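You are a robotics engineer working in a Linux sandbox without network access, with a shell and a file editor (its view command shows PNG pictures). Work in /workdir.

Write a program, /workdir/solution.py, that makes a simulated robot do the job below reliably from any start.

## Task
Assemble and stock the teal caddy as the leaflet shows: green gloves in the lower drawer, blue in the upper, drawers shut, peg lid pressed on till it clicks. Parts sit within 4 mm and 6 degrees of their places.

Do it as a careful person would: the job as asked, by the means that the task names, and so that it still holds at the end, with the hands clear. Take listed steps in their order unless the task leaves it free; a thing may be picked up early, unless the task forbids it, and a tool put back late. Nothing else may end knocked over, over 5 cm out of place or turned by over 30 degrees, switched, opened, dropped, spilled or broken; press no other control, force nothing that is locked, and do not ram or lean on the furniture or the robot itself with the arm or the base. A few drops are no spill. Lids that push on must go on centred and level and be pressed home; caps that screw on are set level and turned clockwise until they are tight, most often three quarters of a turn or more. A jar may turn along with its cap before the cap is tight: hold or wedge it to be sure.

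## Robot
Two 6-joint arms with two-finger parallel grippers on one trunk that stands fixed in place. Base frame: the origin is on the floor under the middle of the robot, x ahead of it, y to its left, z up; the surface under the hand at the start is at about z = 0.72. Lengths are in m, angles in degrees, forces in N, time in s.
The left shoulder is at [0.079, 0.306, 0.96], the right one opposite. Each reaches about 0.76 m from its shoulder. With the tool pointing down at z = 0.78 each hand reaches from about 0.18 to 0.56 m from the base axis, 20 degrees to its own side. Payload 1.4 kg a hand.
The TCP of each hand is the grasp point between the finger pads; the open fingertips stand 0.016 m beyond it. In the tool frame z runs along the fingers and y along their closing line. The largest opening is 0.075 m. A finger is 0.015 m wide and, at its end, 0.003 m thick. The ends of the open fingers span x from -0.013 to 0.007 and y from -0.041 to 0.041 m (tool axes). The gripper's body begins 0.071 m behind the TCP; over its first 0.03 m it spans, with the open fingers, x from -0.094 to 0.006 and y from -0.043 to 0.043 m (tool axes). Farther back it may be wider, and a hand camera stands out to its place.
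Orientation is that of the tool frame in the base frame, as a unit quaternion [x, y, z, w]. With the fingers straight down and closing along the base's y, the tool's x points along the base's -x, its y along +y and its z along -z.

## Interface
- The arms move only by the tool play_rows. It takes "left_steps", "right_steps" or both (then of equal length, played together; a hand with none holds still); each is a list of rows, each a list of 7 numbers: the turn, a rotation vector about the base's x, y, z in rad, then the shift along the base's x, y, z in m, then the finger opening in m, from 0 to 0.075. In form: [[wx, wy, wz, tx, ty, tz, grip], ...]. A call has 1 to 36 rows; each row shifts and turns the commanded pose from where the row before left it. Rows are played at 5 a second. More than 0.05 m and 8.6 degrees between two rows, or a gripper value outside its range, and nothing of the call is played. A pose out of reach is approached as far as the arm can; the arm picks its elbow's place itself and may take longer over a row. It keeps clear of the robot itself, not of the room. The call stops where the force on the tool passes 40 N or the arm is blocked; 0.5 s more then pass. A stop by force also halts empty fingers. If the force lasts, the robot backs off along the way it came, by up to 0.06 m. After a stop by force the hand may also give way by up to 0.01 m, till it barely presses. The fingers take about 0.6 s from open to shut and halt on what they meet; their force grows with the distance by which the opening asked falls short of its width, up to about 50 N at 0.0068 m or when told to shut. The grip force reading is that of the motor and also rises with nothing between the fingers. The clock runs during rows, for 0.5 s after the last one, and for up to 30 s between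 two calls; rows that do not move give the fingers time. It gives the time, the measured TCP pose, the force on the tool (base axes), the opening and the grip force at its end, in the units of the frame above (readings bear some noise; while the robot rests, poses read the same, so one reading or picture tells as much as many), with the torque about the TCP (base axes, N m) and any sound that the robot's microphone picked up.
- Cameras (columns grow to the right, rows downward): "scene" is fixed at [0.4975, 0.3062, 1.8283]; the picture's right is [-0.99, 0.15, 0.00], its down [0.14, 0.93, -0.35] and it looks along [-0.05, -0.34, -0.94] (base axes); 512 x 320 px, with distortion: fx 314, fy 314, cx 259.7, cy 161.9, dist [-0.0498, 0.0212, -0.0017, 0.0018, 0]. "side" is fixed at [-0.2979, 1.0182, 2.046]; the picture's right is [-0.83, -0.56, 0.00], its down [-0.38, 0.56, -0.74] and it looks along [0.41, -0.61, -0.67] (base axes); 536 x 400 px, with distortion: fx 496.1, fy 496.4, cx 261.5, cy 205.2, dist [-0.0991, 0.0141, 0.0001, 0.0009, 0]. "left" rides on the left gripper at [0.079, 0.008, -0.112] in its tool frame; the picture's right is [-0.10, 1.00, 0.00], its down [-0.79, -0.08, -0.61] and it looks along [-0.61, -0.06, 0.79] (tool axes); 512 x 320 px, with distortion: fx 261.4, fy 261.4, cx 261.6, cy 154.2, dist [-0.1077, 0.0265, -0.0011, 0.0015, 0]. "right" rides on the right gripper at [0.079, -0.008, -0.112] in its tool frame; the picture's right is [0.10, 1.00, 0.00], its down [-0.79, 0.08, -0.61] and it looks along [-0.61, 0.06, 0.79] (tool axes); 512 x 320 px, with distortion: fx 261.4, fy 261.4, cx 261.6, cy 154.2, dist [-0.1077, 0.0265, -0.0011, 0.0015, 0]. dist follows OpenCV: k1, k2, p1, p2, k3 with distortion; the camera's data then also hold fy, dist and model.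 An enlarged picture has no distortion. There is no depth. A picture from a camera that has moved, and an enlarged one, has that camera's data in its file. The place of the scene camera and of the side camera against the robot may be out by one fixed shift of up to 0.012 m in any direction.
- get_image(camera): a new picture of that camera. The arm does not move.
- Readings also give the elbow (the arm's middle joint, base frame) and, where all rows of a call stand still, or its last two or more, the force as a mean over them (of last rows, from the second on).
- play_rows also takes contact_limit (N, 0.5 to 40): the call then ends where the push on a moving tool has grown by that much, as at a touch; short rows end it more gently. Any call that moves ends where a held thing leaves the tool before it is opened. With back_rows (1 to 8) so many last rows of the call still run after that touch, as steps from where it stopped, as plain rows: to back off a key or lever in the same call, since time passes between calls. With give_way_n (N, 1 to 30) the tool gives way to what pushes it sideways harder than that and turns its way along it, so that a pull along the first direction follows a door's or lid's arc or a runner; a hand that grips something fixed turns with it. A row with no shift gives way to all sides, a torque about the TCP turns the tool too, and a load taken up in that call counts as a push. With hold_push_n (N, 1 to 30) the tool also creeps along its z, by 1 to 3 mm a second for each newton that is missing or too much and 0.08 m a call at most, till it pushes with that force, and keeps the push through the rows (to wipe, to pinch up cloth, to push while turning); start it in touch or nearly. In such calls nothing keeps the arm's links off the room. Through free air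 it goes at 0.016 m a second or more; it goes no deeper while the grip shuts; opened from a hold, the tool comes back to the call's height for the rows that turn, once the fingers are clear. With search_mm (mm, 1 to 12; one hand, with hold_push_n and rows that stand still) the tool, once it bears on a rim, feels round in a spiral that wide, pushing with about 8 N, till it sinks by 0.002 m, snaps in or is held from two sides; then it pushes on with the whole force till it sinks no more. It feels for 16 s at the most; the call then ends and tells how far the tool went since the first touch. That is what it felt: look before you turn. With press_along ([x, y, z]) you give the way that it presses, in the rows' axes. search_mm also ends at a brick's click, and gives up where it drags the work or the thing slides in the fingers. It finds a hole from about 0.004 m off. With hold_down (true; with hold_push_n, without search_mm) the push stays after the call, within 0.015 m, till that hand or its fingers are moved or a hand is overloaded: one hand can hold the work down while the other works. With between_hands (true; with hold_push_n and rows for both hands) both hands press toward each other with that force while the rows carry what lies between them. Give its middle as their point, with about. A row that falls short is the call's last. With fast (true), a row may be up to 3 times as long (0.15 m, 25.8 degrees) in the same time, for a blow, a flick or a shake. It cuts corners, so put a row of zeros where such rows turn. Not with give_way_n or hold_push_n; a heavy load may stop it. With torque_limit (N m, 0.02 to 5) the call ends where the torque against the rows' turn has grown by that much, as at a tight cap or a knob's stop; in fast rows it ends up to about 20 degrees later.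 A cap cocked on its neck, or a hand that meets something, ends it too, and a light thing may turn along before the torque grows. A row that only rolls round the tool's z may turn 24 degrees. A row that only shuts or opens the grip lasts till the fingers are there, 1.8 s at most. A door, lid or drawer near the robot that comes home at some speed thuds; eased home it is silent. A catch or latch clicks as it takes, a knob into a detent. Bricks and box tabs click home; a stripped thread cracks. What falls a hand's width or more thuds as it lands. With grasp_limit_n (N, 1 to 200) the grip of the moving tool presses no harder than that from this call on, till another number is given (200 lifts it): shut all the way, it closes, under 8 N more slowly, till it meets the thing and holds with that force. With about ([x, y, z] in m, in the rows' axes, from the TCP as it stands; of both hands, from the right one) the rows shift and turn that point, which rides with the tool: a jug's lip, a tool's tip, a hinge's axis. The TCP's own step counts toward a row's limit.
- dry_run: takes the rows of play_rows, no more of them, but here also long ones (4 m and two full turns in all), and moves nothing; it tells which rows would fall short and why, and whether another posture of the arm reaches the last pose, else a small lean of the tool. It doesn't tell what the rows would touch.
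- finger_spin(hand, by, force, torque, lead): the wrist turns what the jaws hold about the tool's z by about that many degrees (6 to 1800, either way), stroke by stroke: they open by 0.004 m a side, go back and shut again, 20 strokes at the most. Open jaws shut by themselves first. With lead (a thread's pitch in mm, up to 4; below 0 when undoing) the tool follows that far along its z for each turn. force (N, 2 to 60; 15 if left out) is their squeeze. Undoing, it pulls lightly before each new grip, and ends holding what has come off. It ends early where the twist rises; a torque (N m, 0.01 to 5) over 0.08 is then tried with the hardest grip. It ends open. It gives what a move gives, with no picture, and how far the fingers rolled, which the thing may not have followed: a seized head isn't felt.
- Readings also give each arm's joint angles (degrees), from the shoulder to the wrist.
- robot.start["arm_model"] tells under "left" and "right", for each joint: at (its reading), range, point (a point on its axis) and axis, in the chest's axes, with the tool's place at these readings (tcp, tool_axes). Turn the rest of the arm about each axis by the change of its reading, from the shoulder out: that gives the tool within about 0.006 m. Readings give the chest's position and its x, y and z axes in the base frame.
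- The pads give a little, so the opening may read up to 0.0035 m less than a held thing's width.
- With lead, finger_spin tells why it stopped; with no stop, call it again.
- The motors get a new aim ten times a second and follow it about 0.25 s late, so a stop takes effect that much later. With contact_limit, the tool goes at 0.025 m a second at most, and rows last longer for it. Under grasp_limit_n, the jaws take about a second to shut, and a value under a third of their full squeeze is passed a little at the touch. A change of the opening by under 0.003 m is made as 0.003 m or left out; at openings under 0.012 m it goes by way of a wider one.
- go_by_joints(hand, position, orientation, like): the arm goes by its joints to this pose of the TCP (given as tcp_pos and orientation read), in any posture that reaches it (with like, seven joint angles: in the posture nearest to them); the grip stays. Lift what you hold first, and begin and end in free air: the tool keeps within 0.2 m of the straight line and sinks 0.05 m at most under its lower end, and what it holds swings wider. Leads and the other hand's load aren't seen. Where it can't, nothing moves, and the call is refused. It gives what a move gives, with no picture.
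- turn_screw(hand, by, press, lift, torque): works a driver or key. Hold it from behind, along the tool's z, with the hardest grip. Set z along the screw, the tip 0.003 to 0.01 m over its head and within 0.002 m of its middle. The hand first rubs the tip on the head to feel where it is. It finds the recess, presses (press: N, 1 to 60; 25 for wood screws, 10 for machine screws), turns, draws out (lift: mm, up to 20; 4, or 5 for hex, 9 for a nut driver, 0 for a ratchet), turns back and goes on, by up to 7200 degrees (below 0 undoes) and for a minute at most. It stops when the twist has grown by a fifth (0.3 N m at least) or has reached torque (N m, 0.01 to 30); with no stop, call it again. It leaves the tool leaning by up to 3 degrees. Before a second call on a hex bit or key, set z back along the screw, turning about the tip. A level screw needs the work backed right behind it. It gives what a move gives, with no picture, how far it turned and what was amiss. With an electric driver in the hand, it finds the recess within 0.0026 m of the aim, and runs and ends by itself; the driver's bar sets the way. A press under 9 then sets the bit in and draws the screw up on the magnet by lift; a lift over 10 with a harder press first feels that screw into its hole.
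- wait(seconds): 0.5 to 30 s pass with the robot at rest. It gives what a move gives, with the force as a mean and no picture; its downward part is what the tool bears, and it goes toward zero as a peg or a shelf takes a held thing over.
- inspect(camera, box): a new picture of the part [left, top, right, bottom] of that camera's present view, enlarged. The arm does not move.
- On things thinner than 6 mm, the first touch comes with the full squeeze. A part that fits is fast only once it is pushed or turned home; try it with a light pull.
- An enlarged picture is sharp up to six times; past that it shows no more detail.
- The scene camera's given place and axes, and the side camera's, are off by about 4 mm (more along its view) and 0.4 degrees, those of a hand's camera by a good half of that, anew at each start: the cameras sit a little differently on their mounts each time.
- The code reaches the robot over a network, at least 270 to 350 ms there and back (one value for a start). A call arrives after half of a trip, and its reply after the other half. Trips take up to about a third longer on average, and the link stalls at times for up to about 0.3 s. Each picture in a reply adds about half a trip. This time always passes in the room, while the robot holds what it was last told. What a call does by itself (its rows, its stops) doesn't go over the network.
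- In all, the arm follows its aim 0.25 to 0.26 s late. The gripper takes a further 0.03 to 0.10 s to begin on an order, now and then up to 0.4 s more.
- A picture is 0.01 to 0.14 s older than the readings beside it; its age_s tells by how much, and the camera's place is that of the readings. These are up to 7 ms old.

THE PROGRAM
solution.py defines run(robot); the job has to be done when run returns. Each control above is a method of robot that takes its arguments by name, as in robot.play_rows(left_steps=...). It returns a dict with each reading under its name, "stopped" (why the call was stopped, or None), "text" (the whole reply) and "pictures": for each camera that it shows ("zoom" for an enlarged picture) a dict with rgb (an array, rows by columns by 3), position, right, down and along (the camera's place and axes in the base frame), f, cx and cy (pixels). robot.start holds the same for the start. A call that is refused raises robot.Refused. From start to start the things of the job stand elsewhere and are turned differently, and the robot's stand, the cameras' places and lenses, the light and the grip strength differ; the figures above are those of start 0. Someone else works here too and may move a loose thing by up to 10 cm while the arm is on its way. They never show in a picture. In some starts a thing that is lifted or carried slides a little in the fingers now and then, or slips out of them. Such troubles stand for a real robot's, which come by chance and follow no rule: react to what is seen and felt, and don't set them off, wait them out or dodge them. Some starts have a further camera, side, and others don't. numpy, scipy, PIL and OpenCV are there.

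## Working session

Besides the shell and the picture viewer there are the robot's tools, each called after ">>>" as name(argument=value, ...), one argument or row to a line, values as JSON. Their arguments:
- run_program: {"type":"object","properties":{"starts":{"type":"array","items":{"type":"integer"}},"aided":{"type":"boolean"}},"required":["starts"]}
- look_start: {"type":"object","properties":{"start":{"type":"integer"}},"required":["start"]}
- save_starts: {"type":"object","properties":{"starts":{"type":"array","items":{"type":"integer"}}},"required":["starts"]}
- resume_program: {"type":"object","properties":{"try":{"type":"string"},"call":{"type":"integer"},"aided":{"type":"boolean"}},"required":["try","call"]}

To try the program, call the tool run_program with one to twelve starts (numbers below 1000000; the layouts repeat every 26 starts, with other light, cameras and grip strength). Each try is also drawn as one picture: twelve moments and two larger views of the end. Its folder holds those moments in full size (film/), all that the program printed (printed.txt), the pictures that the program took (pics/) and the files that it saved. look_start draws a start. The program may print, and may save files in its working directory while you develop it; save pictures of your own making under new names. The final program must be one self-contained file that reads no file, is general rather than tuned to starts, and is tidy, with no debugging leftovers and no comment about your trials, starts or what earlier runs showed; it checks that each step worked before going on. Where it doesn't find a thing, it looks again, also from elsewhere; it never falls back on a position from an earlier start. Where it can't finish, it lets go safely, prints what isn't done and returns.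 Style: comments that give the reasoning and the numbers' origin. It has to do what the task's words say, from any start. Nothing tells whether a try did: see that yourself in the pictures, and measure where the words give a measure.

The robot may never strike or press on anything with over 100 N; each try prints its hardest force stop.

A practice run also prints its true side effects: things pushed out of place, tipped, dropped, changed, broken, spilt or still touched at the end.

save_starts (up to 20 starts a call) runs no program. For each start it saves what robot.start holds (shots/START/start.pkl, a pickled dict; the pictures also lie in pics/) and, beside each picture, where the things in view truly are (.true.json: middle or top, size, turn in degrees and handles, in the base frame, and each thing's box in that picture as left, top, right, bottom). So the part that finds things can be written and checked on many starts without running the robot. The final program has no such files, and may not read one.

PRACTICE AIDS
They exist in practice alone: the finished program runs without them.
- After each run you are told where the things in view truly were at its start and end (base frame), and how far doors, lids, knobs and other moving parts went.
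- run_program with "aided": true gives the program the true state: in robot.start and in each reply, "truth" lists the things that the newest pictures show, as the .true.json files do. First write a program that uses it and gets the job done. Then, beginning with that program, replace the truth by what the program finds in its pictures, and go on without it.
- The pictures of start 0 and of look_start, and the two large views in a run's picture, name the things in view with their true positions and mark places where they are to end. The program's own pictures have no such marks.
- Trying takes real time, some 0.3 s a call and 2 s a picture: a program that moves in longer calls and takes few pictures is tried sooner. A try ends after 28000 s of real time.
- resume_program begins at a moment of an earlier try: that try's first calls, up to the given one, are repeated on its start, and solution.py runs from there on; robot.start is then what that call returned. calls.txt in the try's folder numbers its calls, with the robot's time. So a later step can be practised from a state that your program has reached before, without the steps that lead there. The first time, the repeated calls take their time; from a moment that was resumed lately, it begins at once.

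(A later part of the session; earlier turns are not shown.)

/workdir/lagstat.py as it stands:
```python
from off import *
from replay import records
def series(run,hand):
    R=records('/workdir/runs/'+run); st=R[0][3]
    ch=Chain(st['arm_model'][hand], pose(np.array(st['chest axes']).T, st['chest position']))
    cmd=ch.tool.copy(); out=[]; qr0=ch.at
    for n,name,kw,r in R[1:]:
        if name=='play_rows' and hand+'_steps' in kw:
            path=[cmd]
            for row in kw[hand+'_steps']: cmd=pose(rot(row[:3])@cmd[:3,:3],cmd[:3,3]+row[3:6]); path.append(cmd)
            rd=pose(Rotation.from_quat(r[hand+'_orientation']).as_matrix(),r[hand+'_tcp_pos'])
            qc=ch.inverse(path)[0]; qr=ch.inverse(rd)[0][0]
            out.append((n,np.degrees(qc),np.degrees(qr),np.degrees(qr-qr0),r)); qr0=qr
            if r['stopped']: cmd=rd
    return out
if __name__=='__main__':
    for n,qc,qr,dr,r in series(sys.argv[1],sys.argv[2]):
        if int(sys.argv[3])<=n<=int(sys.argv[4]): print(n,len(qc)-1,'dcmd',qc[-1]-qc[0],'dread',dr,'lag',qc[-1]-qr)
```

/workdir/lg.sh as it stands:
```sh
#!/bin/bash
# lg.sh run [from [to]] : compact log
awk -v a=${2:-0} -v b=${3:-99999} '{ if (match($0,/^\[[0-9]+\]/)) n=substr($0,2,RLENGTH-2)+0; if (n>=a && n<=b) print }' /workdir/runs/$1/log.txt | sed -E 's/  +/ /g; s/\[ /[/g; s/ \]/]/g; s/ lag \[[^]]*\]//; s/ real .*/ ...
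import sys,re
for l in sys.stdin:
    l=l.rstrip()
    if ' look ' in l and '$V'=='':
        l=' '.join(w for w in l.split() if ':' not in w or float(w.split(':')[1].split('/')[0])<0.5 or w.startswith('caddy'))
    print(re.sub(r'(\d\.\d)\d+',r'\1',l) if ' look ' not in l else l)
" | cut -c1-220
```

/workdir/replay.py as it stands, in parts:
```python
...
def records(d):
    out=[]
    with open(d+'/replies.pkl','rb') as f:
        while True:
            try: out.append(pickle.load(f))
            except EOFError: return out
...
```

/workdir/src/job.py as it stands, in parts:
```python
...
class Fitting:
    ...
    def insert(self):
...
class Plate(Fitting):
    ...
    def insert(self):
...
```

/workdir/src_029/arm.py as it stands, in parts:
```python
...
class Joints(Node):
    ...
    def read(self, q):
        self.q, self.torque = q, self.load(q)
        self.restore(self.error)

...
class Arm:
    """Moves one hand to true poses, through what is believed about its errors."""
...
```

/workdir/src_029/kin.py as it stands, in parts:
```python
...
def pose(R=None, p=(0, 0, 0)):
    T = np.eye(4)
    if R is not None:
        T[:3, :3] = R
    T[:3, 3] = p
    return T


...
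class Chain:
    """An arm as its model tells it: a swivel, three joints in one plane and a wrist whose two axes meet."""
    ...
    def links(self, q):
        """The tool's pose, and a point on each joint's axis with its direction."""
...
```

```bash
cd /workdir && V=1 ./lg.sh 030_start136 416 501 | grep -v route | sed -E 's/(short|long|drawer|tape|lid|pink|red|hand):[0-9./]+ ?//g' | cut -c1-170
```

```text
[416] look right caddy:0.63/318 
[416] check the tape roll [1.4 0.3 1.9 -0.1 -0.0 -0.0] 0.8/235 off [-1 -3 0] tilt 0
[416] checkpoint the purple gauze roll
[416] plan the purple gauze roll right 1.3 turn 0.0 last 0.0 at [0. 0. 68.] azimuth -30 tilt 30
[417] r tcp [195.5 -463.1 943.9] F [-1.6, 1.1, -1.0] op 55.9
[418] l tcp [439.4 -26.2 983.7] F [0.0, -0.1, 0.3] op 23.2
[419] look left caddy:0.83/164 yellow:0.82/18 purple:0.86/26 brown:0.74/40 
[419] watch 0.5 0.5 [440.0 -25.0 983.3]
[420] r tcp [447.5 -449.9 840.8] F [-0.8, -0.4, 0.1] op 51.9
[421] look right caddy:0.36/10 yellow:0.86/43 purple:0.76/113 
[422] r tcp [439.7 -445.0 812.1] F [1.4, 0.7, 0.3] op 51.9
[423] look right caddy:0.54/10 yellow:0.86/70 purple:0.72/130 
[424] r tcp [439.0 -443.9 792.3] F [-0.1, 0.5, 0.9] op 51.9
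[425] r tcp [439.5 -444.7 792.5] F [2.1, 0.3, 0.0] op 32.1
[426] r tcp [598.4 -200.2 875.9] F [-5.6, -1.2, -0.2] op 32.1
[428] look right caddy:0.76/300 purple:0.86/232
[428] at [-5.5 14.7 81.8 2.5 1.2 0.4] in hand [0.6 -0.0 -0.6 0.3 2.4 -0.2] off [-2 -4 0] tilt 1
[429] r tcp [598.6 -212.1 851.9] F [-0.4, -0.4, 0.3] op 32.1
[431] look right caddy:0.75/326 purple:0.81/253
[431] at [-5.2 1.7 56.9 0.4 -0.0 0.1] in hand [0.6 -0.0 -0.6 0.4 2.1 -0.2] off [-3 -4 0] tilt 1
[432] r tcp [600.9 -212.6 850.3] F [-3.5, -1.9, -0.6] op 32.1
[434] look right caddy:0.77/325 purple:0.82/253
[434] at [-3.6 -0.2 55.3 -0.0 0.3 0.0] in hand [0.4 -0.0 -0.5 0.5 2.0 -0.3] off [-3 -5 0] tilt 2
[435] r tcp [603.5 -212.5 851.0] F [-3.6, -1.0, -1.0] op 32.1
[437] look right caddy:0.76/327 purple:0.81/254
[437] at [-1.0 -0.2 56.0 0.0 0.0 -0.2] in hand [0.7 -0.0 -0.8 0.5 2.3 -0.3] off [-3 -4 0] tilt 2
[438] r tcp [605.3 -211.2 804.7] F [0.1, 0.7, 0.2] op 32.1
[440] look right caddy:0.83/453 purple:0.77/210
[440] at [3.1 -0.6 9.3 -0.5 -0.8 -0.0] in hand [0.3 -0.0 -0.4 0.5 1.4 -0.3] off [-2 -5 -1] tilt 2
[441] r tcp [605.4 -211.2 795.7] F [0.7, 0.6, 2.1] op 32.1
[443] look right caddy:0.82/478 purple:0.75/183
[443] at [2.5 0.8 0.7 -0.3 -0.8 0.0] in hand [0.3 -0.0 -0.5 0.5 0.9 -0.3] off [-2 -6 0] tilt 1
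[444] r tcp [604.7 -211.4 794.3] F [-0.6, 0.4, 1.1] op 41.2
[445] r tcp [602.7 -212.6 825.4] F [0.0, -0.6, -1.0] op 41.2
[447] look right caddy:0.81/434 purple:0.77/224 
[447] check the purple gauze roll [1.1 0.3 0.9 -0.1 0.4 0.0] 0.7/224 off [-4 -5 1] tilt 0
[447] checkpoint the yellow tub
[447] plan the yellow tub right 1.3 turn 0.0 last 0.0 at [0. 0. 74.] azimuth 50 tilt 35
[447] watch 0.5 0.6 [439.8 -25.9 984.3]
[448] r tcp [442.7 -386.3 833.7] F [0.5, -0.3, -0.9] op 57.2
[449] look right caddy:0.92/82 yellow:0.86/63 purple:0.83/35 brown:0.76/42 
[450] r tcp [440.1 -395.7 821.2] F [0.8, -2.6, 6.5] op 57.2
[451] look right caddy:0.94/80 yellow:0.82/65 purple:0.83/34 brown:0.77/34 
[452] r tcp [440.8 -394.8 818.5] F [-5.4, -4.7, 20.1] op 57.2
[453] r tcp [448.2 -386.2 819.9] F [-5.8, -3.3, 23.2] op 57.4
[454] r tcp [428.6 -374.1 771.1] F [-0.2, 1.4, 1.0] op 57.2
[455] r tcp [430.5 -378.4 779.1] F [-0.4, -0.3, -0.5] op 57.2
[456] r tcp [431.9 -378.3 781.4] F [1.8, -0.9, -0.3] op 37.2
[457] r tcp [589.8 -171.0 850.1] F [1.3, 0.3, -0.4] op 37.2
[459] look right caddy:0.72/452 purple:0.73/141 yellow:0.68/112
[459] at [-7.0 -4.2 67.1 -1.4 2.4 -0.0] in hand [-18.5 -0.0 -11.1 0.0 -3.5 -0.0] off [-3 -4 1] tilt 3
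[460] r tcp [587.0 -167.1 828.9] F [2.5, 0.0, -0.6] op 37.2
[462] look right caddy:0.75/508 purple:0.74/166 yellow:0.67/112
[462] at [-9.9 -1.2 46. -0.9 2.8 -0.2] in hand [-18.9 0.0 -10.5 0.0 -2.9 -0.0] off [-3 -4 1] tilt 3
[463] r tcp [589.8 -169.2 834.9] F [-5.1, 0.1, 0.1] op 37.2
[465] look right caddy:0.73/480 purple:0.76/169 yellow:0.69/112
[465] at [-5.5 -0.9 52.3 -0.5 1.0 0.1] in hand [-19.1 0.0 -10.3 0.0 -2.8 -0.0] off [-3 -4 1] tilt 1
[466] r tcp [596. -167.4 840.7] F [-2.2, -1.1, 0.1] op 37.2
[468] look right caddy:0.73/469 purple:0.75/154 yellow:0.67/112
[468] at [1.8 0.7 58.3 0.1 -0.2 0.2] in hand [-19.1 0.0 -10.4 0.1 -2.9 -0.0] off [-2 -5 1] tilt 1
[469] r tcp [595.3 -168.3 835.6] F [1.1, -0.3, 1.5] op 37.2
[471] look right caddy:0.73/482 purple:0.78/176 yellow:0.68/106
[471] at [1.0 -2.2 52.7 -0.4 0.1 -0.2] in hand [-19.1 0.0 -10.6 0.1 -2.8 -0.1] off [-3 -4 1] tilt 1
[472] r tcp [596.3 -167.0 792.5] F [1.0, 0.0, -0.3] op 37.2
[474] reconsider yellow 0.5 0.5
[474] look right caddy:0.80/593 purple:0.73/167 yellow:0.52/71
[474] at [1.6 0.5 9.6 -0.2 0.4 0.] in hand [-18.7 0.0 -9.9 0.1 -2.3 -0.1] off [-3 -4 0] tilt 0
[475] r tcp [598.4 -166.5 784.2] F [2.8, 0.7, 2.2] op 37.2
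[477] reconsider yellow 0.4 0.4
[477] look right caddy:0.81/606 purple:0.33/172 yellow:0.49/65
[477] at [4.0 1.1 1.5 -0.3 -0.3 0.2] in hand [-18.8 0.1 -9.8 0.1 -2.0 -0.1] off [-3 -4 1] tilt 1
[478] r tcp [596.4 -165.6 782.1] F [-0.2, 0.4, 0.2] op 46.2
[479] r tcp [595.4 -165.3 815.0] F [0.3, -0.2, -0.4] op 46.2
[481] reconsider yellow 0.5 0.6
[481] look right caddy:0.77/590 yellow:0.64/88 purple:0.15/156 
[481] check the yellow tub [4.9 1.4 0.4 -0.3 0.0 0.0] 0.6/88 off [-3 -4 0] tilt 0
[481] checkpoint the brown bottle
[481] plan the brown bottle right 1.1 turn 0.0 last 0.0 at [0. 0. 74.] azimuth 70 tilt 45
[482] r tcp [198.9 -453.0 944.3] F [0.1, -0.8, -1.0] op 46.2
[483] l tcp [388.5 -74.7 929.1] F [-0.2, -0.7, 0.3] op 23.2
[484] look left caddy:0.76/129 yellow:0.78/24 purple:0.49/37 brown:0.80/56 
[484] watch 0.6 0.6 [387.4 -73.9 929.2]
[485] r tcp [443.1 -309.1 845.0] F [-1.0, 0.7, 0.5] op 37.2
[486] look right caddy:0.85/156 yellow:0.63/17 purple:0.64/52 brown:0.88/71 
[487] r tcp [446.5 -313.3 819.4] F [0.3, 0.4, 0.4] op 37.2
[488] look right caddy:0.84/137 yellow:0.58/17 purple:0.60/50 brown:0.85/76 
[489] r tcp [448.4 -312.7 798.9] F [-0.5, -0.1, 0.2] op 37.2
[490] r tcp [439.5 -308.1 795.0] F [-2.4, 1.1, 0.6] op 37.2
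[491] r tcp [440.2 -307.7 797.5] F [-0.4, 0.6, -0.2] op 37.2
[492] r tcp [440.0 -307.7 798.4] F [0.6, 0.3, 0.4] op 18.4
[493] r tcp [592.9 -108.1 839.2] F [-0.4, -0.3, -0.9] op 18.4
[495] look right caddy:0.78/581 yellow:0.81/103 purple:0.28/83 brown:0.67/170
[495] at [-11.7 -4.4 40.3 -1.4 2.9 1.5] in hand [-0.0 0.1 -2.5 -0.3 1.5 0.3] off [-1 -4 0] tilt 4
[496] r tcp [593.4 -107.2 812.4] F [-1.4, -1.0, -0.2] op 18.4
[498] look right caddy:0.78/798 yellow:0.73/119 purple:0.19/145 brown:0.79/105
[498] at [-10.2 -1.2 13.3 0.4 2.0 0.7] in hand [0.2 0.1 -3.3 -0.3 0.1 0.3] off [-2 -4 0] tilt 4
[499] r tcp [593. -106.9 812.2] F [-3.8, -0.3, -0.3] op 18.4
[501] look right caddy:0.74/852 yellow:0.73/118 purple:0.19/152 brown:0.76/105
[501] at [-10.8 -2.8 12.9 0.3 2.3 -0.1] in hand [0.5 0.1 -4.2 -0.3 -0.4 0.3] off [-1 -4 1] tilt 4
```

```bash
cd /workdir && python3 lagstat.py 030_start136 right 340 512 | sed -E 's/ +/ /g' | cut -c1-170
```

```text
342 31 dcmd [-48.57 7.3 -0.12 -4.56 -54.45 -57.76] dread [-48.3 6.22 -0.29 -4.22 -54.14 -57.43] lag [-0.19 -0.09 0.86 -0.49 -0.09 -0.02]
344 5 dcmd [-0.15 4.13 -1.4 -2.39 -0.67 -0.84] dread [-0.03 3.83 -0.37 -3.31 -0.33 -0.51] lag [-0.3 0.22 -0.17 0.42 -0.43 -0.35]
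346 5 dcmd [-0.22 2. 1.43 -2.72 0.16 0.62] dread [-0.38 1.88 1.33 -2.67 -0.4 0.05] lag [-0.14 0.34 -0.07 0.37 0.12 0.22]
347 2 dcmd [0. 0. 0. 0. 0. 0.] dread [-0.08 0.26 -0.54 0.63 0.03 -0.01] lag [-0.06 0.08 0.47 -0.26 0.09 0.23]
348 26 dcmd [ 42.32 -15.59 1.69 2.94 29.17 31.25] dread [ 42.29 -15.26 2.64 2.69 29.25 31.23] lag [-0.04 -0.26 -0.48 -0.01 0. 0.24]
351 3 dcmd [ 0.04 1.17 0.49 -2.42 -0.53 0.15] dread [-0.1 1.13 0.05 -1.95 -0.45 0.29] lag [ 0.1 -0.22 -0.04 -0.48 -0.08 0.1 ]
354 7 dcmd [ 0.15 0.77 1.98 -3.11 0.38 -0.12] dread [ 0.21 0.68 0.78 -2.58 0.14 -0.25] lag [ 0.04 -0.12 1.17 -1.02 0.16 0.23]
357 20 dcmd [-0.09 -0.27 -2.11 0.84 -0.42 -0.5 ] dread [-0.02 0.06 -0.94 0.64 -0.16 -0.37] lag [-0.03 -0.46 -0.01 -0.82 -0.1 0.1 ]
358 24 dcmd [ 0.1 -0.19 -0.54 0.44 -0.03 -0.21] dread [ 0.08 0.16 -0.51 0.55 0.1 -0.35] lag [ 0. -0.8 -0.03 -0.92 -0.23 0.24]
359 28 dcmd [ 0.08 0.16 -0.51 0.55 0.1 -0.35] dread [ 0.12 -0.34 1.05 -1.23 0.01 -0.23] lag [-0.04 -0.3 -1.6 0.85 -0.14 0.11]
361 2 dcmd [0. 0. 0. 0. 0. 0.] dread [-0. 0.36 -0.11 1.46 0.06 0.05] lag [ 0. -0.36 0.11 -1.46 -0.06 -0.05]
363 34 dcmd [-72.18 -70.32 57.2 53.63 6.01 2.45] dread [-75.14 -67.3 59.73 50.51 4.53 0.22] lag [ 2.96 -3.38 -2.41 1.66 1.43 2.19]
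370 34 dcmd [ 72.89 67.25 -60.19 -48.86 -5.28 -0.35] dread [ 75.81 65.25 -62.72 -43.14 -4.35 2.62] lag [ 0.04 -1.37 0.12 -4.06 0.5 -0.79]
373 5 dcmd [-0.75 2.36 -0.71 0.72 0.62 -0.92] dread [-0.46 2.45 -1.11 0.85 0.61 -1.06] lag [-0.25 -1.46 0.51 -4.19 0.51 -0.64]
376 3 dcmd [-0.26 0.42 -0.87 0.36 -0.53 -0.32] dread [-0.3 0.62 -1.13 0.48 -0.68 -0.38] lag [-0.21 -1.66 0.78 -4.31 0.66 -0.57]
379 3 dcmd [-0.05 -0.51 0.66 -0.62 0.63 -0.15] dread [-0.05 0.09 0.17 -0.84 0.27 -0.1 ] lag [-0.21 -2.26 1.26 -4.09 1.02 -0.62]
382 3 dcmd [-0.04 -0.33 0.56 -1.39 -0. -0.08] dread [-0.01 -0.4 1.54 -1.86 0.12 0.01] lag [-0.24 -2.19 0.29 -3.62 0.9 -0.72]
385 4 dcmd [ 0.05 1.23 0.74 -2.59 -0.15 -0.06] dread [-0.03 0.29 0.51 -2.07 0.12 -0.1 ] lag [-0.16 -1.25 0.51 -4.14 0.63 -0.67]
388 20 dcmd [-0.06 -0.63 -1.01 0.97 -0.14 -0.14] dread [ 0.06 0.31 -0.83 1.03 0.11 0.06] lag [-0.29 -2.19 0.33 -4.2 0.38 -0.87]
389 2 dcmd [0. 0. 0. 0. 0. 0.] dread [ 0.06 -0.19 0.03 -0.06 0.27 -0.1 ] lag [-0.35 -2. 0.3 -4.15 0.11 -0.77]
390 6 dcmd [ 0.26 -1.83 -5.27 7.69 0.75 0.16] dread [-0.03 -2.44 -4. 5.89 0.35 0.03] lag [-0.06 -1.39 -0.97 -2.34 0.51 -0.64]
391 20 dcmd [ 20.47 -11.88 52.55 -42.46 15.69 14.48] dread [ 20.57 -11.81 50.94 -41.78 14.81 15.57] lag [-0.16 -1.46 0.64 -3.03 1.38 -1.73]
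393 5 dcmd [ 0.4 3.71 1.13 -3.76 1.23 -0.69] dread [ 0.04 3.89 0.88 -3.41 0.82 -0.27] lag [ 0.2 -1.65 0.89 -3.38 1.79 -2.15]
395 4 dcmd [ 0.31 3.24 -0.44 -3.18 0.35 -0.46] dread [ 0.36 3.23 -0.26 -3.49 0.41 -0.4 ] lag [ 0.15 -1.63 0.72 -3.06 1.72 -2.21]
396 1 dcmd [-0.08 -0.12 0.39 0.53 -0.05 -0.15] dread [ 0.1 0.03 0.11 0.39 0.28 -0.06] lag [-0.02 -1.78 1. -2.93 1.39 -2.3 ]
397 2 dcmd [0. 0. 0. 0. 0. 0.] dread [ 0.08 0.01 0.07 -0.21 -0.01 -0.22] lag [-0.1 -1.8 0.93 -2.72 1.4 -2.08]
398 19 dcmd [-21.23 2.97 -50.51 46.33 -17.63 -14.88] dread [-21.11 1.7 -48.75 46.44 -16.12 -16.15] lag [-0.21 -0.52 -0.83 -2.84 -0.11 -0.81]
401 5 dcmd [-0.17 -0.76 6.86 -8.01 -1.06 1.14] dread [-0.11 0.24 5.73 -6.89 -1.22 0.8 ] lag [-0.27 -1.52 0.3 -3.96 0.04 -0.48]
404 2 dcmd [-0.05 1.89 -5.01 4.85 0.18 0.22] dread [-0.15 1.02 -3.53 3.11 -0.16 0.27] lag [-0.17 -0.65 -1.19 -2.22 0.38 -0.53]
407 8 dcmd [ 0.26 1.49 6.46 -8.72 0.32 0.17] dread [ 0.33 2.14 4.57 -6.86 0.23 0.34] lag [-0.24 -1.3 0.7 -4.08 0.46 -0.7 ]
410 4 dcmd [-0.25 -0.89 5.2 -7.2 -0.41 0.04] dread [-0.35 -0.82 5.15 -7.15 -0.53 -0.16] lag [-0.14 -1.37 0.75 -4.13 0.59 -0.5 ]
413 2 dcmd [0. 0. 0. 0. 0. 0.] dread [-0.02 0.01 0.45 -0.69 0.12 0.17] lag [-0.12 -1.37 0.3 -3.44 0.46 -0.67]
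414 6 dcmd [-0.29 -3. -3.61 6.09 -0.37 -0.05] dread [-0.28 -2.8 -2.89 5.6 -0.07 -0.11] lag [-0.14 -1.57 -0.43 -2.94 0.16 -0.61]
417 33 dcmd [-71.89 -65.48 53.01 56.37 6.14 0.72] dread [-74.74 -63.57 54.98 51.9 5.23 -1.79] lag [ 2.71 -3.48 -2.39 1.53 1.06 1.9 ]
420 14 dcmd [ 29.13 34.63 -4.19 -51.45 5.84 13.29] dread [ 30.09 33.77 -6.49 -48.57 4.44 15.06] lag [ 1.75 -2.63 -0.09 -1.35 2.46 0.13]
422 5 dcmd [ 0.83 2.78 3.61 -4.68 1.04 -0.29] dread [ 0.64 2.86 3.21 -4.69 0.71 -0.35] lag [ 1.94 -2.71 0.3 -1.34 2.78 0.19]
424 4 dcmd [ 0.32 2.88 1.41 -4.07 0.76 0.47] dread [ 0.39 2.95 1.19 -3.81 0.83 0.65] lag [ 1.88 -2.78 0.52 -1.6 2.71 0.02]
425 2 dcmd [0. 0. 0. 0. 0. 0.] dread [-0.05 0.01 0.04 -0.28 0.08 0.02] lag [ 1.93 -2.79 0.48 -1.32 2.63 -0. ]
426 22 dcmd [ 32.44 26.65 -66.63 46.12 13.84 28.21] dread [ 33.33 23.87 -63.07 44.56 12.43 29.12] lag [ 1.04 -0.01 -3.08 0.24 4.03 -0.91]
429 8 dcmd [-0.58 -1.21 8.07 -7.97 2.09 -1.2 ] dread [-0.59 -0.79 7.47 -7.59 1.85 -1.03] lag [ 1.06 -0.43 -2.48 -0.14 4.28 -1.08]
432 2 dcmd [-0.09 1.14 -1.85 1.32 0.3 -0.04] dread [-0.07 1.02 -1.51 0.9 0.39 -0.1 ] lag [ 1.05 -0.31 -2.82 0.28 4.18 -1.03]
435 1 dcmd [-0.03 0.4 -0.68 0.07 -0.01 0.15] dread [-0.03 0.27 -0.55 -0.04 0.23 0.25] lag [ 1.05 -0.19 -2.96 0.39 3.94 -1.13]
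438 10 dcmd [ 0.26 3.17 5.42 -8.73 -0.12 -0.25] dread [ 0.17 3.58 4.29 -8.15 -0.01 -0.24] lag [ 1.14 -0.6 -1.82 -0.19 3.84 -1.14]
441 4 dcmd [-0.28 1.04 0.5 -0.8 -0.94 0.4 ] dread [-0.11 0.96 0.25 -0.85 -0.54 0.17] lag [ 0.97 -0.52 -1.57 -0.14 3.44 -0.92]
444 2 dcmd [0. 0. 0. 0. 0. 0.] dread [-0.2 0.18 -0.23 0.36 -0.48 -0.03] lag [ 1.16 -0.7 -1.34 -0.5 3.93 -0.88]
445 6 dcmd [-0.21 -2.96 -4.27 6.69 -0.37 -0.16] dread [-0.16 -2.55 -2.75 5.71 -0.26 -0.04] lag [ 1.12 -1.11 -2.86 0.48 3.82 -1. ]
448 26 dcmd [ -32.1 -30.36 47.31 -6.38 -51.51 -102.71] dread [ -30.04 -29.18 46.04 -7.12 -43.43 -102.67] lag [-0.94 -2.29 -1.58 1.22 -4.25 -1.04]
450 5 dcmd [-0.71 2.28 3.09 -4.5 -0.81 0.64] dread [-1.53 1.07 1.8 -3.52 -0.48 0.06] lag [-0.11 -1.08 -0.29 0.24 -4.58 -0.46]
452 7 dcmd [ 0.47 3.12 2.39 -4.93 -0.81 0.61] dread [-0.22 0.12 1. -1.96 -1.18 1.29] lag [ 0.58 1.92 1.1 -2.74 -4.21 -1.14]
453 8 dcmd [ 0.28 0.91 0.94 -0.92 -0.93 -0.75] dread [ 0.39 0.11 0.25 -1.63 -2.7 -0.29] lag [ 0.47 2.72 1.79 -2.03 -2.44 -1.61]
454 7 dcmd [-0.18 0.91 0.94 -0.92 -0.93 -0.31] dread [ 1.12 5.96 3.6 -4.56 0.68 -1.59] lag [-0.82 -2.32 -0.88 1.61 -4.06 -0.32]
455 8 dcmd [-1.11 -1.36 -1.31 1.3 -0.95 1.09] dread [-1.04 -0.6 -1.3 2. -0.97 0.73] lag [-0.89 -3.09 -0.89 0.91 -4.04 0.04]
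456 2 dcmd [0. 0. 0. 0. 0. 0.] dread [ 0.05 -0.28 -0.14 0.05 -0.04 0.35] lag [-0.94 -2.81 -0.75 0.86 -4. -0.32]
457 21 dcmd [ 30.27 24.1 -57.31 22.16 11.82 29.43] dread [ 29.68 23.27 -58.49 25.55 9.85 28.71] lag [-0.35 -1.98 0.43 -2.52 -2.03 0.4 ]
460 4 dcmd [-0.11 -0.81 4.93 -5.32 -1.06 0.2 ] dread [ 0.25 0.26 4.56 -5.03 -0.66 0.65] lag [-0.71 -3.05 0.8 -2.82 -2.43 -0.05]
463 4 dcmd [-0.43 -1.06 1.23 -1.71 -0.47 -0.57] dread [-0.39 -1.54 1.87 -2. -0.38 -0.65] lag [-0.75 -2.57 0.16 -2.53 -2.52 0.02]
466 2 dcmd [-0.11 0.37 -0.3 -1.03 -0.18 0.41] dread [-0.18 -0.19 -0.49 -0.85 -0.46 0.1 ] lag [-0.68 -2.02 0.35 -2.71 -2.24 0.33]
469 2 dcmd [ 0.11 0.48 0.44 -0.19 0.68 0.09] dread [ 0.02 0.43 0.28 -0.33 0.54 0.19] lag [-0.59 -1.96 0.51 -2.57 -2.11 0.24]
472 9 dcmd [ 0.25 3.27 4.29 -7.65 -0.68 -0.01] dread [ 0.04 3.68 3.37 -7.06 -0.54 0.18] lag [-0.38 -2.38 1.43 -3.15 -2.25 0.04]
475 4 dcmd [-0.14 0.46 2.01 -2.94 -0.24 -0.22] dread [ 0.02 0.5 1.4 -2.84 -0.25 -0.34] lag [-0.55 -2.42 2.04 -3.24 -2.24 0.16]
478 2 dcmd [0. 0. 0. 0. 0. 0.] dread [ 0.05 -0.12 0.88 -0.78 -0.06 0.18] lag [-0.59 -2.3 1.16 -2.46 -2.18 -0.02]
479 6 dcmd [ 0.1 -3.51 -2.95 5.53 -0.13 -0.15] dread [ 0.05 -3.16 -1.99 5.16 0.01 -0.06] lag [-0.55 -2.65 0.2 -2.09 -2.31 -0.1 ]
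482 33 dcmd [-58.56 -68.36 53.69 31.71 21.32 33.03] dread [-61.58 -67.16 55.88 28.39 17.65 30.92] lag [ 2.47 -3.85 -1.99 1.24 1.36 2.01]
485 20 dcmd [ 34.41 40.09 -11.84 -25.81 -44.2 -77.91] dread [ 37.72 36.81 -10.52 -27.54 -38.36 -75.03] lag [-0.84 -0.57 -3.31 2.97 -4.49 -0.88]
487 4 dcmd [-0.85 4.17 0.79 -4.14 -0.84 -0.67] dread [-0.69 4.31 0.59 -4.35 -0.63 -0.34] lag [-1.01 -0.7 -3.1 3.18 -4.7 -1.21]
489 5 dcmd [-0.36 3.7 0.36 -3.11 -0.91 -0.89] dread [-0.37 4.12 -0.53 -2.1 -1.07 -1.47] lag [-0.99 -1.12 -2.21 2.16 -4.54 -0.62]
490 3 dcmd [-0.04 0.12 0.68 1.26 -0.92 0.54] dread [ 0.04 0.27 0.81 0.74 -0.75 0.75] lag [-1.07 -1.27 -2.34 2.68 -4.72 -0.84]
491 1 dcmd [-0.07 -0.34 -0.85 0.9 -0.46 -0.54] dread [-0.07 -0.09 -0.43 0.78 -0.4 -0.55] lag [-1.07 -1.51 -2.75 2.8 -4.78 -0.83]
492 2 dcmd [0. 0. 0. 0. 0. 0.] dread [-0.08 -0.14 0.03 0.13 -0.18 0.02] lag [-0.98 -1.37 -2.78 2.67 -4.59 -0.86]
493 27 dcmd [ 26.87 25.5 -53.15 6.63 7.46 32.44] dread [ 26.71 25.32 -55.14 11.38 6.3 30.69] lag [-0.82 -1.2 -0.79 -2.08 -3.44 0.89]
496 7 dcmd [ 0.06 0.61 5.53 -7.8 -0. 1.63] dread [ 0.07 1.25 4.35 -6.74 -0.01 1.22] lag [-0.84 -1.84 0.38 -3.14 -3.43 1.31]
499 3 dcmd [ 0.34 -0.12 -1.07 1.4 1.33 0.51] dread [ 0.24 0.04 -0.33 0.42 0.99 0.93] lag [-0.74 -1.99 -0.35 -2.17 -3.09 0.88]
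502 3 dcmd [ 0.38 0.68 -1.24 0.01 0.82 -0.48] dread [ 0.42 0.12 -1.06 -0.07 0.73 -0.43] lag [-0.78 -1.43 -0.53 -2.09 -3. 0.83]
505 2 dcmd [-0.4 -0.57 1.56 -1.8 -0.77 0.41] dread [-0.18 -0.17 1.85 -1.91 -0.23 0.16] lag [-1. -1.84 -0.83 -1.99 -3.54 1.08]
508 5 dcmd [ 0.01 2.19 -0.23 -2.18 0.8 -0.36] dread [-0.04 1.46 -0.42 -2.03 0.55 0.22] lag [-0.95 -1.11 -0.64 -2.14 -3.29 0.5 ]
511 2 dcmd [0. 0. 0. 0. 0. 0.] dread [-0.02 0.16 -0.51 0.3 -0.04 -0.34] lag [-0.93 -1.27 -0.13 -2.43 -3.26 0.83]
512 6 dcmd [-0.1 -3.27 -4.1 6.81 0.11 -0.03] dread [-0.07 -2.56 -4.02 6.81 0.02 -0.18] lag [-0.95 -1.97 -0.22 -2.43 -3.17 0.98]
```

```bash
cd /workdir && cat > /tmp/lw.py <<'E'
from lagstat import *
from replay import records
for n,name,kw,r in records('/workdir/runs/030_start136'):
    if 356<=n<=361 and name=='play_rows': print(n,r['stopped'],'|',[l for l in r['text'].splitlines() if not l.startswith(('left_','chest','right_j','right_e','truth'))][:9])
K=Arm.STIFFNESS
for run,hand in (('030_start136','right'),('030_start136','left'),('030_start142','right'),('029_start110','left')):
    st=records('/workdir/runs/'+run)[0][3]
    ch=Chain(st['arm_model'][hand], pose(np.array(st['chest axes']).T, st['chest position']))
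    A=[]
    for n,qc,qr,dr,r in series(run,hand):
        T,P,ax=ch.links(np.radians(qr)); w=np.r_[r[hand+'_ft_force'],r[hand+'_moment']]
        tau=np.c_[np.cross(ax,T[:3,3]-P),ax]@w
        if n<355 or hand=='left' or '136' not in run: A.append(np.r_[qc[-1]-qr,np.degrees(-tau/K)])
    A=np.array(A); print(run,hand,len(A))
    for j in range(6):
        b=np.polyfit(A[:,6+j],A[:,j],1); print('  ',j,'lag mean/sd',A[:,j].mean().round(2),A[:,j].std().round(2),'fit',b,'resid',(A[:,j]-A[:,6+j]).std().round(2), 'max',np.abs(A[:,j]).max().round(2))
E
python3 -c "import sys; sys.path.insert(0,'/workdir'); exec(open('/tmp/lw.py').read())"
```

```text
357 None | ['clock: 787.1', 'right_tcp_pos: [0.6417, -0.0144, 0.8831]', 'right_orientation: [-0.271, 0.845, 0.105, 0.449]', 'right_ft_force: [-2.6, -1.9, -1.5]', 'right_moment: [-0.02, -0.06, -0.02]', 'right_opening: 0.0213', 'right_grasp_force: 56.6', "right joints allow a turn about the tool's z of: [120.0, -110.0]"]
358 None | ['clock: 792.8', 'right_tcp_pos: [0.6418, -0.014, 0.8835]', 'right_orientation: [-0.274, 0.845, 0.103, 0.448]', 'right_ft_force: [4.6, 2.1, -1.8]', 'right_moment: [-0.01, 0.05, 0.01]', 'right_opening: 0.0213', 'right_grasp_force: 57.3', "right joints allow a turn about the tool's z of: [120.0, -110.0]"]
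359 stopped in row 16 (right hand): the arm was blocked; the commanded pose is now the measured one | ['clock: 796.8', 'right_tcp_pos: [0.6412, -0.013, 0.8833]', 'right_orientation: [-0.276, 0.842, 0.103, 0.452]', 'right_ft_force: [-7.0, -3.0, 0.1]', 'right_moment: [-0.06, -0.03, -0.02]', 'right_opening: 0.0213', 'right_grasp_force: 57.5', "right joints allow a turn about the tool's z of: [120.0, -110.0]", 'stops so far: 1']
360 None | ['clock: 798.2', 'right_tcp_pos: [0.6372, -0.0151, 0.8759]', 'right_orientation: [-0.277, 0.849, 0.101, 0.439]', 'right_ft_force: [-3.6, -2.2, 0.8]', 'right_mean force: [-4.56, -2.35, 0.83]', 'right_moment: [-0.06, -0.14, -0.02]', 'right_opening: 0.0213', 'right_grasp_force: 57.4', "left joints allow a turn about the tool's z of: [70.0, -170.0]"]
361 None | ['clock: 799.5', 'right_tcp_pos: [0.6372, -0.0151, 0.8759]', 'right_orientation: [-0.277, 0.849, 0.101, 0.439]', 'right_ft_force: [-5.6, -2.5, 0.3]', 'right_mean force: [-4.43, -2.25, 0.43]', 'right_moment: [-0.07, -0.16, 0.01]', 'right_opening: 0.0213', 'right_grasp_force: 57.3', "right joints allow a turn about the tool's z of: [120.0, -110.0]"]
030_start136 right 123
   0 lag mean/sd -0.04 0.22 fit [ 0.22 -0.04] resid 0.31 max 1.1
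   1 lag mean/sd -0.14 0.59 fit [ 0.3  -0.19] resid 0.67 max 2.54
   2 lag mean/sd 0.56 0.99 fit [0.55 0.51] resid 0.97 max 5.23
   3 lag mean/sd -0.1 0.73 fit [-0.  -0.1] resid 3.25 max 2.93
   4 lag mean/sd -0.0 0.38 fit [0.1 0. ] resid 0.78 max 1.29
   5 lag mean/sd -0.07 0.29 fit [ 0.21 -0.07] resid 0.45 max 1.4
030_start136 left 67
   0 lag mean/sd 0.06 0.19 fit [0.16 0.06] resid 0.25 max 0.64
   1 lag mean/sd 0.0 0.35 fit [-0.07  0.  ] resid 0.44 max 0.94
   2 lag mean/sd -0.24 0.43 fit [ 0.35 -0.18] resid 0.49 max 1.29
   3 lag mean/sd 0.18 0.38 fit [0.02 0.2 ] resid 2.63 max 1.17
   4 lag mean/sd 0.11 0.3 fit [0.02 0.11] resid 0.7 max 1.07
   5 lag mean/sd -0.09 0.21 fit [ 0.   -0.09] resid 0.45 max 0.57
030_start142 right 88
   0 lag mean/sd 0.02 0.18 fit [0.   0.02] resid 0.28 max 0.65
   1 lag mean/sd 0.15 0.37 fit [0.06 0.15] resid 0.5 max 0.99
   2 lag mean/sd -0.12 0.57 fit [ 0.32 -0.12] resid 0.64 max 2.28
   3 lag mean/sd -0.32 0.57 fit [ 0.03 -0.32] resid 2.88 max 1.96
   4 lag mean/sd 0.0 0.3 fit [0.01 0.  ] resid 0.73 max 1.02
   5 lag mean/sd 0.19 0.26 fit [0.01 0.19] resid 0.45 max 1.19
029_start110 left 54
   0 lag mean/sd -0.2 0.25 fit [ 0.37 -0.18] resid 0.28 max 1.01
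   1 lag mean/sd -0.04 0.36 fit [ 0.71 -0.  ] resid 0.32 max 0.86
   2 lag mean/sd -0.33 0.41 fit [ 0.03 -0.33] resid 0.61 max 1.28
   3 lag mean/sd -0.08 0.5 fit [ 0.06 -0.06] resid 2.48 max 1.37
   4 lag mean/sd 0.18 0.31 fit [0.05 0.16] resid 0.81 max 0.81
   5 lag mean/sd -0.17 0.2 fit [-0.14 -0.16] resid 0.49 max 0.6
```

```bash
cd /workdir && wc -l src/*.py && cat src/arm.py
```

```text
   216 src/arm.py
   270 src/belief.py
   359 src/bench.py
   134 src/debug.py
   456 src/job.py
   161 src/kin.py
   133 src/plan.py
   165 src/shapes.py
   222 src/vision.py
  2116 total


# ---------------------------------------------------------------- an arm

class Joints(Node):
    """The arm from its foot to its tool. Its errors: each joint's zero, and how far each yields under its load."""

    def __init__(self, chain, foot):
        super().__init__(np.eye(4), foot)
        self.chain, self.home, self.error = chain, foot.local.copy(), np.zeros(12)
        self.read(chain.at)

    def load(self, q):
        """Gravity's torque on the joints (N m) for rough link masses; only its pattern over postures matters."""
        T, P, A = self.chain.links(q)
        places = np.array([P[1], (P[1] + P[2]) / 2, (P[2] + P[3]) / 2, P[3], P[5], apply(T, [-0.04, 0, -0.11])])
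        weights = np.outer([0, 1.3, 1.0, 0.45, 0.35, 0.7], [0, 0, -9.81])
        return np.array([np.cross(places[i:] - P[i], weights[i:]).sum(0) @ A[i] for i in range(6)])

    def read(self, q):
        self.q, self.torque = q, self.load(q)
        self.restore(self.error)

    def state(self):
        return self.error

    def restore(self, state):
        self.error = state
        T, self.points, self.axes = self.chain.links(self.q + self.offsets(self.torque))
        self.local = inv(self.home) @ T

    def offsets(self, torque):
        return self.error[:6] + self.error[6:] * torque

    def nudge(self, change):
        self.restore(self.error + change)

    def slopes(self):
        J = adjoint(self.parent.world() @ inv(self.home)) @ np.c_[np.cross(self.points, self.axes), self.axes].T
        return np.c_[J, J * self.torque]


def between(A, B, share):
    return pose(rot(share * rotvec(B[:3, :3] @ A[:3, :3].T)) @ A[:3, :3], A[:3, 3] + share * (B[:3, 3] - A[:3, 3]))


def line(A, B, pace):
    """Poses from A (left out) to B, at most pace mm apart; a degree counts as 4 mm, about the hand's length."""
    mm, degrees = apart(A, B)
    n = max(1, math.ceil(max(mm, 4 * degrees) / pace))
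    return [between(A, B, (k + 1) / n) for k in range(n)]


class Arm:
    """Moves one hand to true poses, through what is believed about its errors."""

    # Half the dead zone that friction gives each joint, from the lag between command and reading.
    PLAY = np.radians([0.12, 0.22, 0.22, 0.2, 0.2, 0.12])
    # What the joints' errors leave unexplained; it changes with the posture.
    DRIFT = spreads(1.0, 0.2)
    # The motors' torque for each radian that a joint is held back (N m), from force readings against a fixed thing.
    STIFFNESS = np.array([80, 80, 80, 10, 10, 10])
    # The force is reckoned from the motors' torque, which tells nothing along an arm that is nearly straight.
    STRAIGHTEST = math.radians(14)
    # Each joint's zero may be some degrees off, and its sag some tenths of a degree for each N m.
    DOUBT = np.radians([2.5] * 6 + [0.01, 0.1, 0.3, 0.5, 0.5, 0.01])
    OPEN = 0.075

    def __init__(self, robot, belief, hand):
        self.robot, self.belief, self.hand, self.side = robot, belief, hand, 1 if hand == 'left' else -1
        start = robot.start
        self.chain = Chain(start['arm_model'][hand], pose(np.array(start['chest axes']).T, start['chest position']))
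        self.mount = inv(self.chain.tool) @ camera_pose(start['pictures'][hand])
        self.foot = belief.add(Node(pose(None, self.chain.point[0])), spreads(5, 0.4))
        self.joints = belief.add(Joints(self.chain, self.foot), self.DOUBT)
        self.tool = belief.add(Node(np.eye(4), self.joints, hand_shape(self.OPEN), 0.0007), self.DRIFT)
        self.camera = belief.add(Node(self.mount, self.tool), spreads(2.5, 0.25))
        self.view = Picture(start['pictures'][hand], self.camera)
        self.back = wrist_shape(1000 * self.mount[1, 3])
        self.command, self.aim = self.chain.tool, self.chain.at
        self.way, self.bias = np.zeros(6), np.zeros(6)
        self.opening = self.grip = self.OPEN
        self.held = self.source = self.width = self.reply = None
        self.parked, self.heard = False, ''
        self.skins = {}

    def skin(self, opening):
        """Points all over the hand at this opening."""
        key = round(opening, 3)
        if key not in self.skins:
            self.skins[key] = np.vstack([skin(hand_shape(key)[1:] + self.back[1:], 0.005),
                                         skin(hand_shape(key)[:1] + self.back[:1], 0.012)])
        return self.skins[key]

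    def bones(self, T):
        """Points along the arm and the hand's camera with the tool at T."""
        P = self.chain.links(self.chain.inverse(T)[0][0])[1]
        joints = np.vstack([P[[1, 2, 3, 5]], apply(T, [(-0.04, 0, -0.09), (0, 0, -0.02), self.mount[:3, 3]])])
        return np.vstack([np.linspace(a, b, 6) for a, b in zip(joints, joints[1:])])

    def note(self, T):
        """Takes in a reading of the tool's pose."""
        q = self.chain.inverse(T)[0][0]
        moved = np.linalg.norm(q - self.joints.q)
        self.joints.read(q)
        if moved > 0.003:
            kept, slot = math.exp(-moved / 0.6), self.tool.slot
            self.tool.local = between(np.eye(4), self.tool.local, kept)
            self.belief.P[slot] *= kept
            self.belief.P[:, slot] *= kept
            self.belief.loosen(self.tool, np.hypot(self.DRIFT * math.sqrt(1 - kept ** 2), spreads(0.25, 0.04)))

    def picture(self, points=None):
        """The camera's whole view, or the part round these points enlarged."""
        if points is None:
            data = self.robot.get_image(camera=self.hand)['pictures'][self.hand]
        else:
            data = self.robot.inspect(camera=self.hand, box=self.view.box_round(points))['pictures']['zoom']
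        self.note(camera_pose(data) @ inv(self.mount))
        return Picture(data, self.camera)

    def solve(self, poses, exact=True):
        """The joint readings at which the tool truly has these poses, and how much farther the elbow could stretch there."""
        least = self.STRAIGHTEST + max(self.joints.offsets(self.joints.torque)[2], 0)
        q, bend = self.chain.inverse(self.joints.home @ inv(self.foot.local) @ np.array(poses) @ inv(self.tool.local), least)
        torques = np.array([self.joints.load(each) for each in q]) if exact else self.joints.torque
        return q - self.joints.offsets(torques), bend - least

    def ease(self, poses):
        """0 where a pose is barely reached, 1 where elbow, joint ranges and trunk leave plenty of room."""
        q, spare = self.solve(poses, False)
        margin = np.minimum(q - self.chain.range[:, 0], self.chain.range[:, 1] - q).min(1)
        # The robot keeps the hand's camera clear of its shoulders and the beam under them; these limits are dry_run's.
        x, _, z = self.chain.carry(q, self.mount[:3, 3]).T
        ahead = x - np.interp(z, (0.9, 0.95, 1.0, 1.05), (0.197, 0.16, 0.16, 0.05))
        return np.min([np.degrees(spare) / 28, (np.degrees(margin) - 2) / 12, ahead / 0.015], 0, initial=1)

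    def follow(self, angles, free=True, **options):
        """Plays rows that lead the joints through these readings. Only in free air is the lag learnt."""
        rows = []
        for q in np.clip(angles, *(self.chain.range + (0.015, -0.015)).T):
            self.way = np.clip(self.way + 2 * (q - self.aim) / self.PLAY, -1, 1)
            self.aim = q
            goal = self.chain.forward(q + self.bias + self.PLAY * self.way)
            for T in line(self.command, goal, 34):
                rows.append([*rotvec(T[:3, :3] @ self.command[:3, :3].T), *(T[:3, 3] - self.command[:3, 3]), self.grip])
                self.command = T
        for first in range(0, len(rows), 36):
            amiss = self.play(rows[first:first + 36], **options)
            if amiss:
                return amiss
        if free:
            self.bias += 0.8 * np.clip(self.aim - self.joints.q, -0.02, 0.02)
            self.aim = self.joints.q
        return None

    def play(self, rows, **options):
        """Tells why the rows were stopped or fell short, if they did."""
        try:
            self.reply = self.robot.play_rows(**{self.hand + '_steps': np.array(rows, float).tolist()}, **options)
            amiss = self.reply['stopped'] or next((self.reply[key] for key in self.reply if 'out of reach' in key), None)
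        except self.robot.Refused as refusal:
            self.reply, amiss = self.robot.wait(seconds=0.5), str(refusal)
        self.heard += self.reply.get('heard') or ''
        reading = pose(Rotation.from_quat(self.reply[self.hand + '_orientation']).as_matrix(), self.reply[self.hand + '_tcp_pos'])
        self.note(reading)
        self.opening = self.reply[self.hand + '_opening']
        self.tool.solids = hand_shape(self.opening)
        tell(self)  #dev
        if amiss:
            # The robot goes on from the pose that it got to.
            self.command, self.aim, self.way = reading, self.joints.q, np.zeros(6)
        return amiss

    def move(self, *goals, pace=10, **options):
        """Straight from goal to goal, pace mm a row."""
        poses, self.parked = [self.tool.world()], False
        for goal in goals:
            poses += line(poses[-1], goal, pace)
        return self.follow(self.solve(poses[1:])[0], **options)

    def settle(self, goal, within, tries=3):
        """Moves till the tool is within so many mm of the goal, as far as friction lets it."""
        for _ in range(tries):
            mm, degrees = apart(self.tool.world(), goal)
            if max(mm, 2 * degrees) < within or self.move(goal, pace=4):
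                break

    def haul(self, goal):
        """Moves a load that drags. The lag that it causes is learnt, and forgotten at the end to leave no strain."""
        bias = self.bias.copy()
        self.settle(goal, 2.0, 4)
        self.bias = bias
        self.follow([self.joints.q], free=False)

    def press(self, force):
        """Pushes on what the tool touches with this force (N, base axes), and eases off again.

        The wrist is eight times softer than the elbow, so a straight command would push sideways as well.
        """
        q = self.joints.q
        T, points, axes = self.chain.links(q)
        lag = np.cross(axes, T[:3, 3] - points) @ force / self.STIFFNESS
        self.follow([q + share * lag for share in np.sin(np.linspace(0, math.pi, 21)[1:]) ** 2], free=False)

    def set_grip(self, opening, **options):
        self.grip = float(np.clip(opening, 0, self.OPEN))
        self.play([[0] * 6 + [self.grip]] * 2, **options)

    def is_holding(self):
        """The pads give, so the opening reads up to 3.5 mm less than a held part is wide."""
        return max(self.width - 0.0045, 0.001) < self.opening < self.width + 0.003

    def release(self):
        """Openings under 12 mm are only reached by way of a wider one."""
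        self.set_grip(max(self.width + 0.007, 0.013))
```

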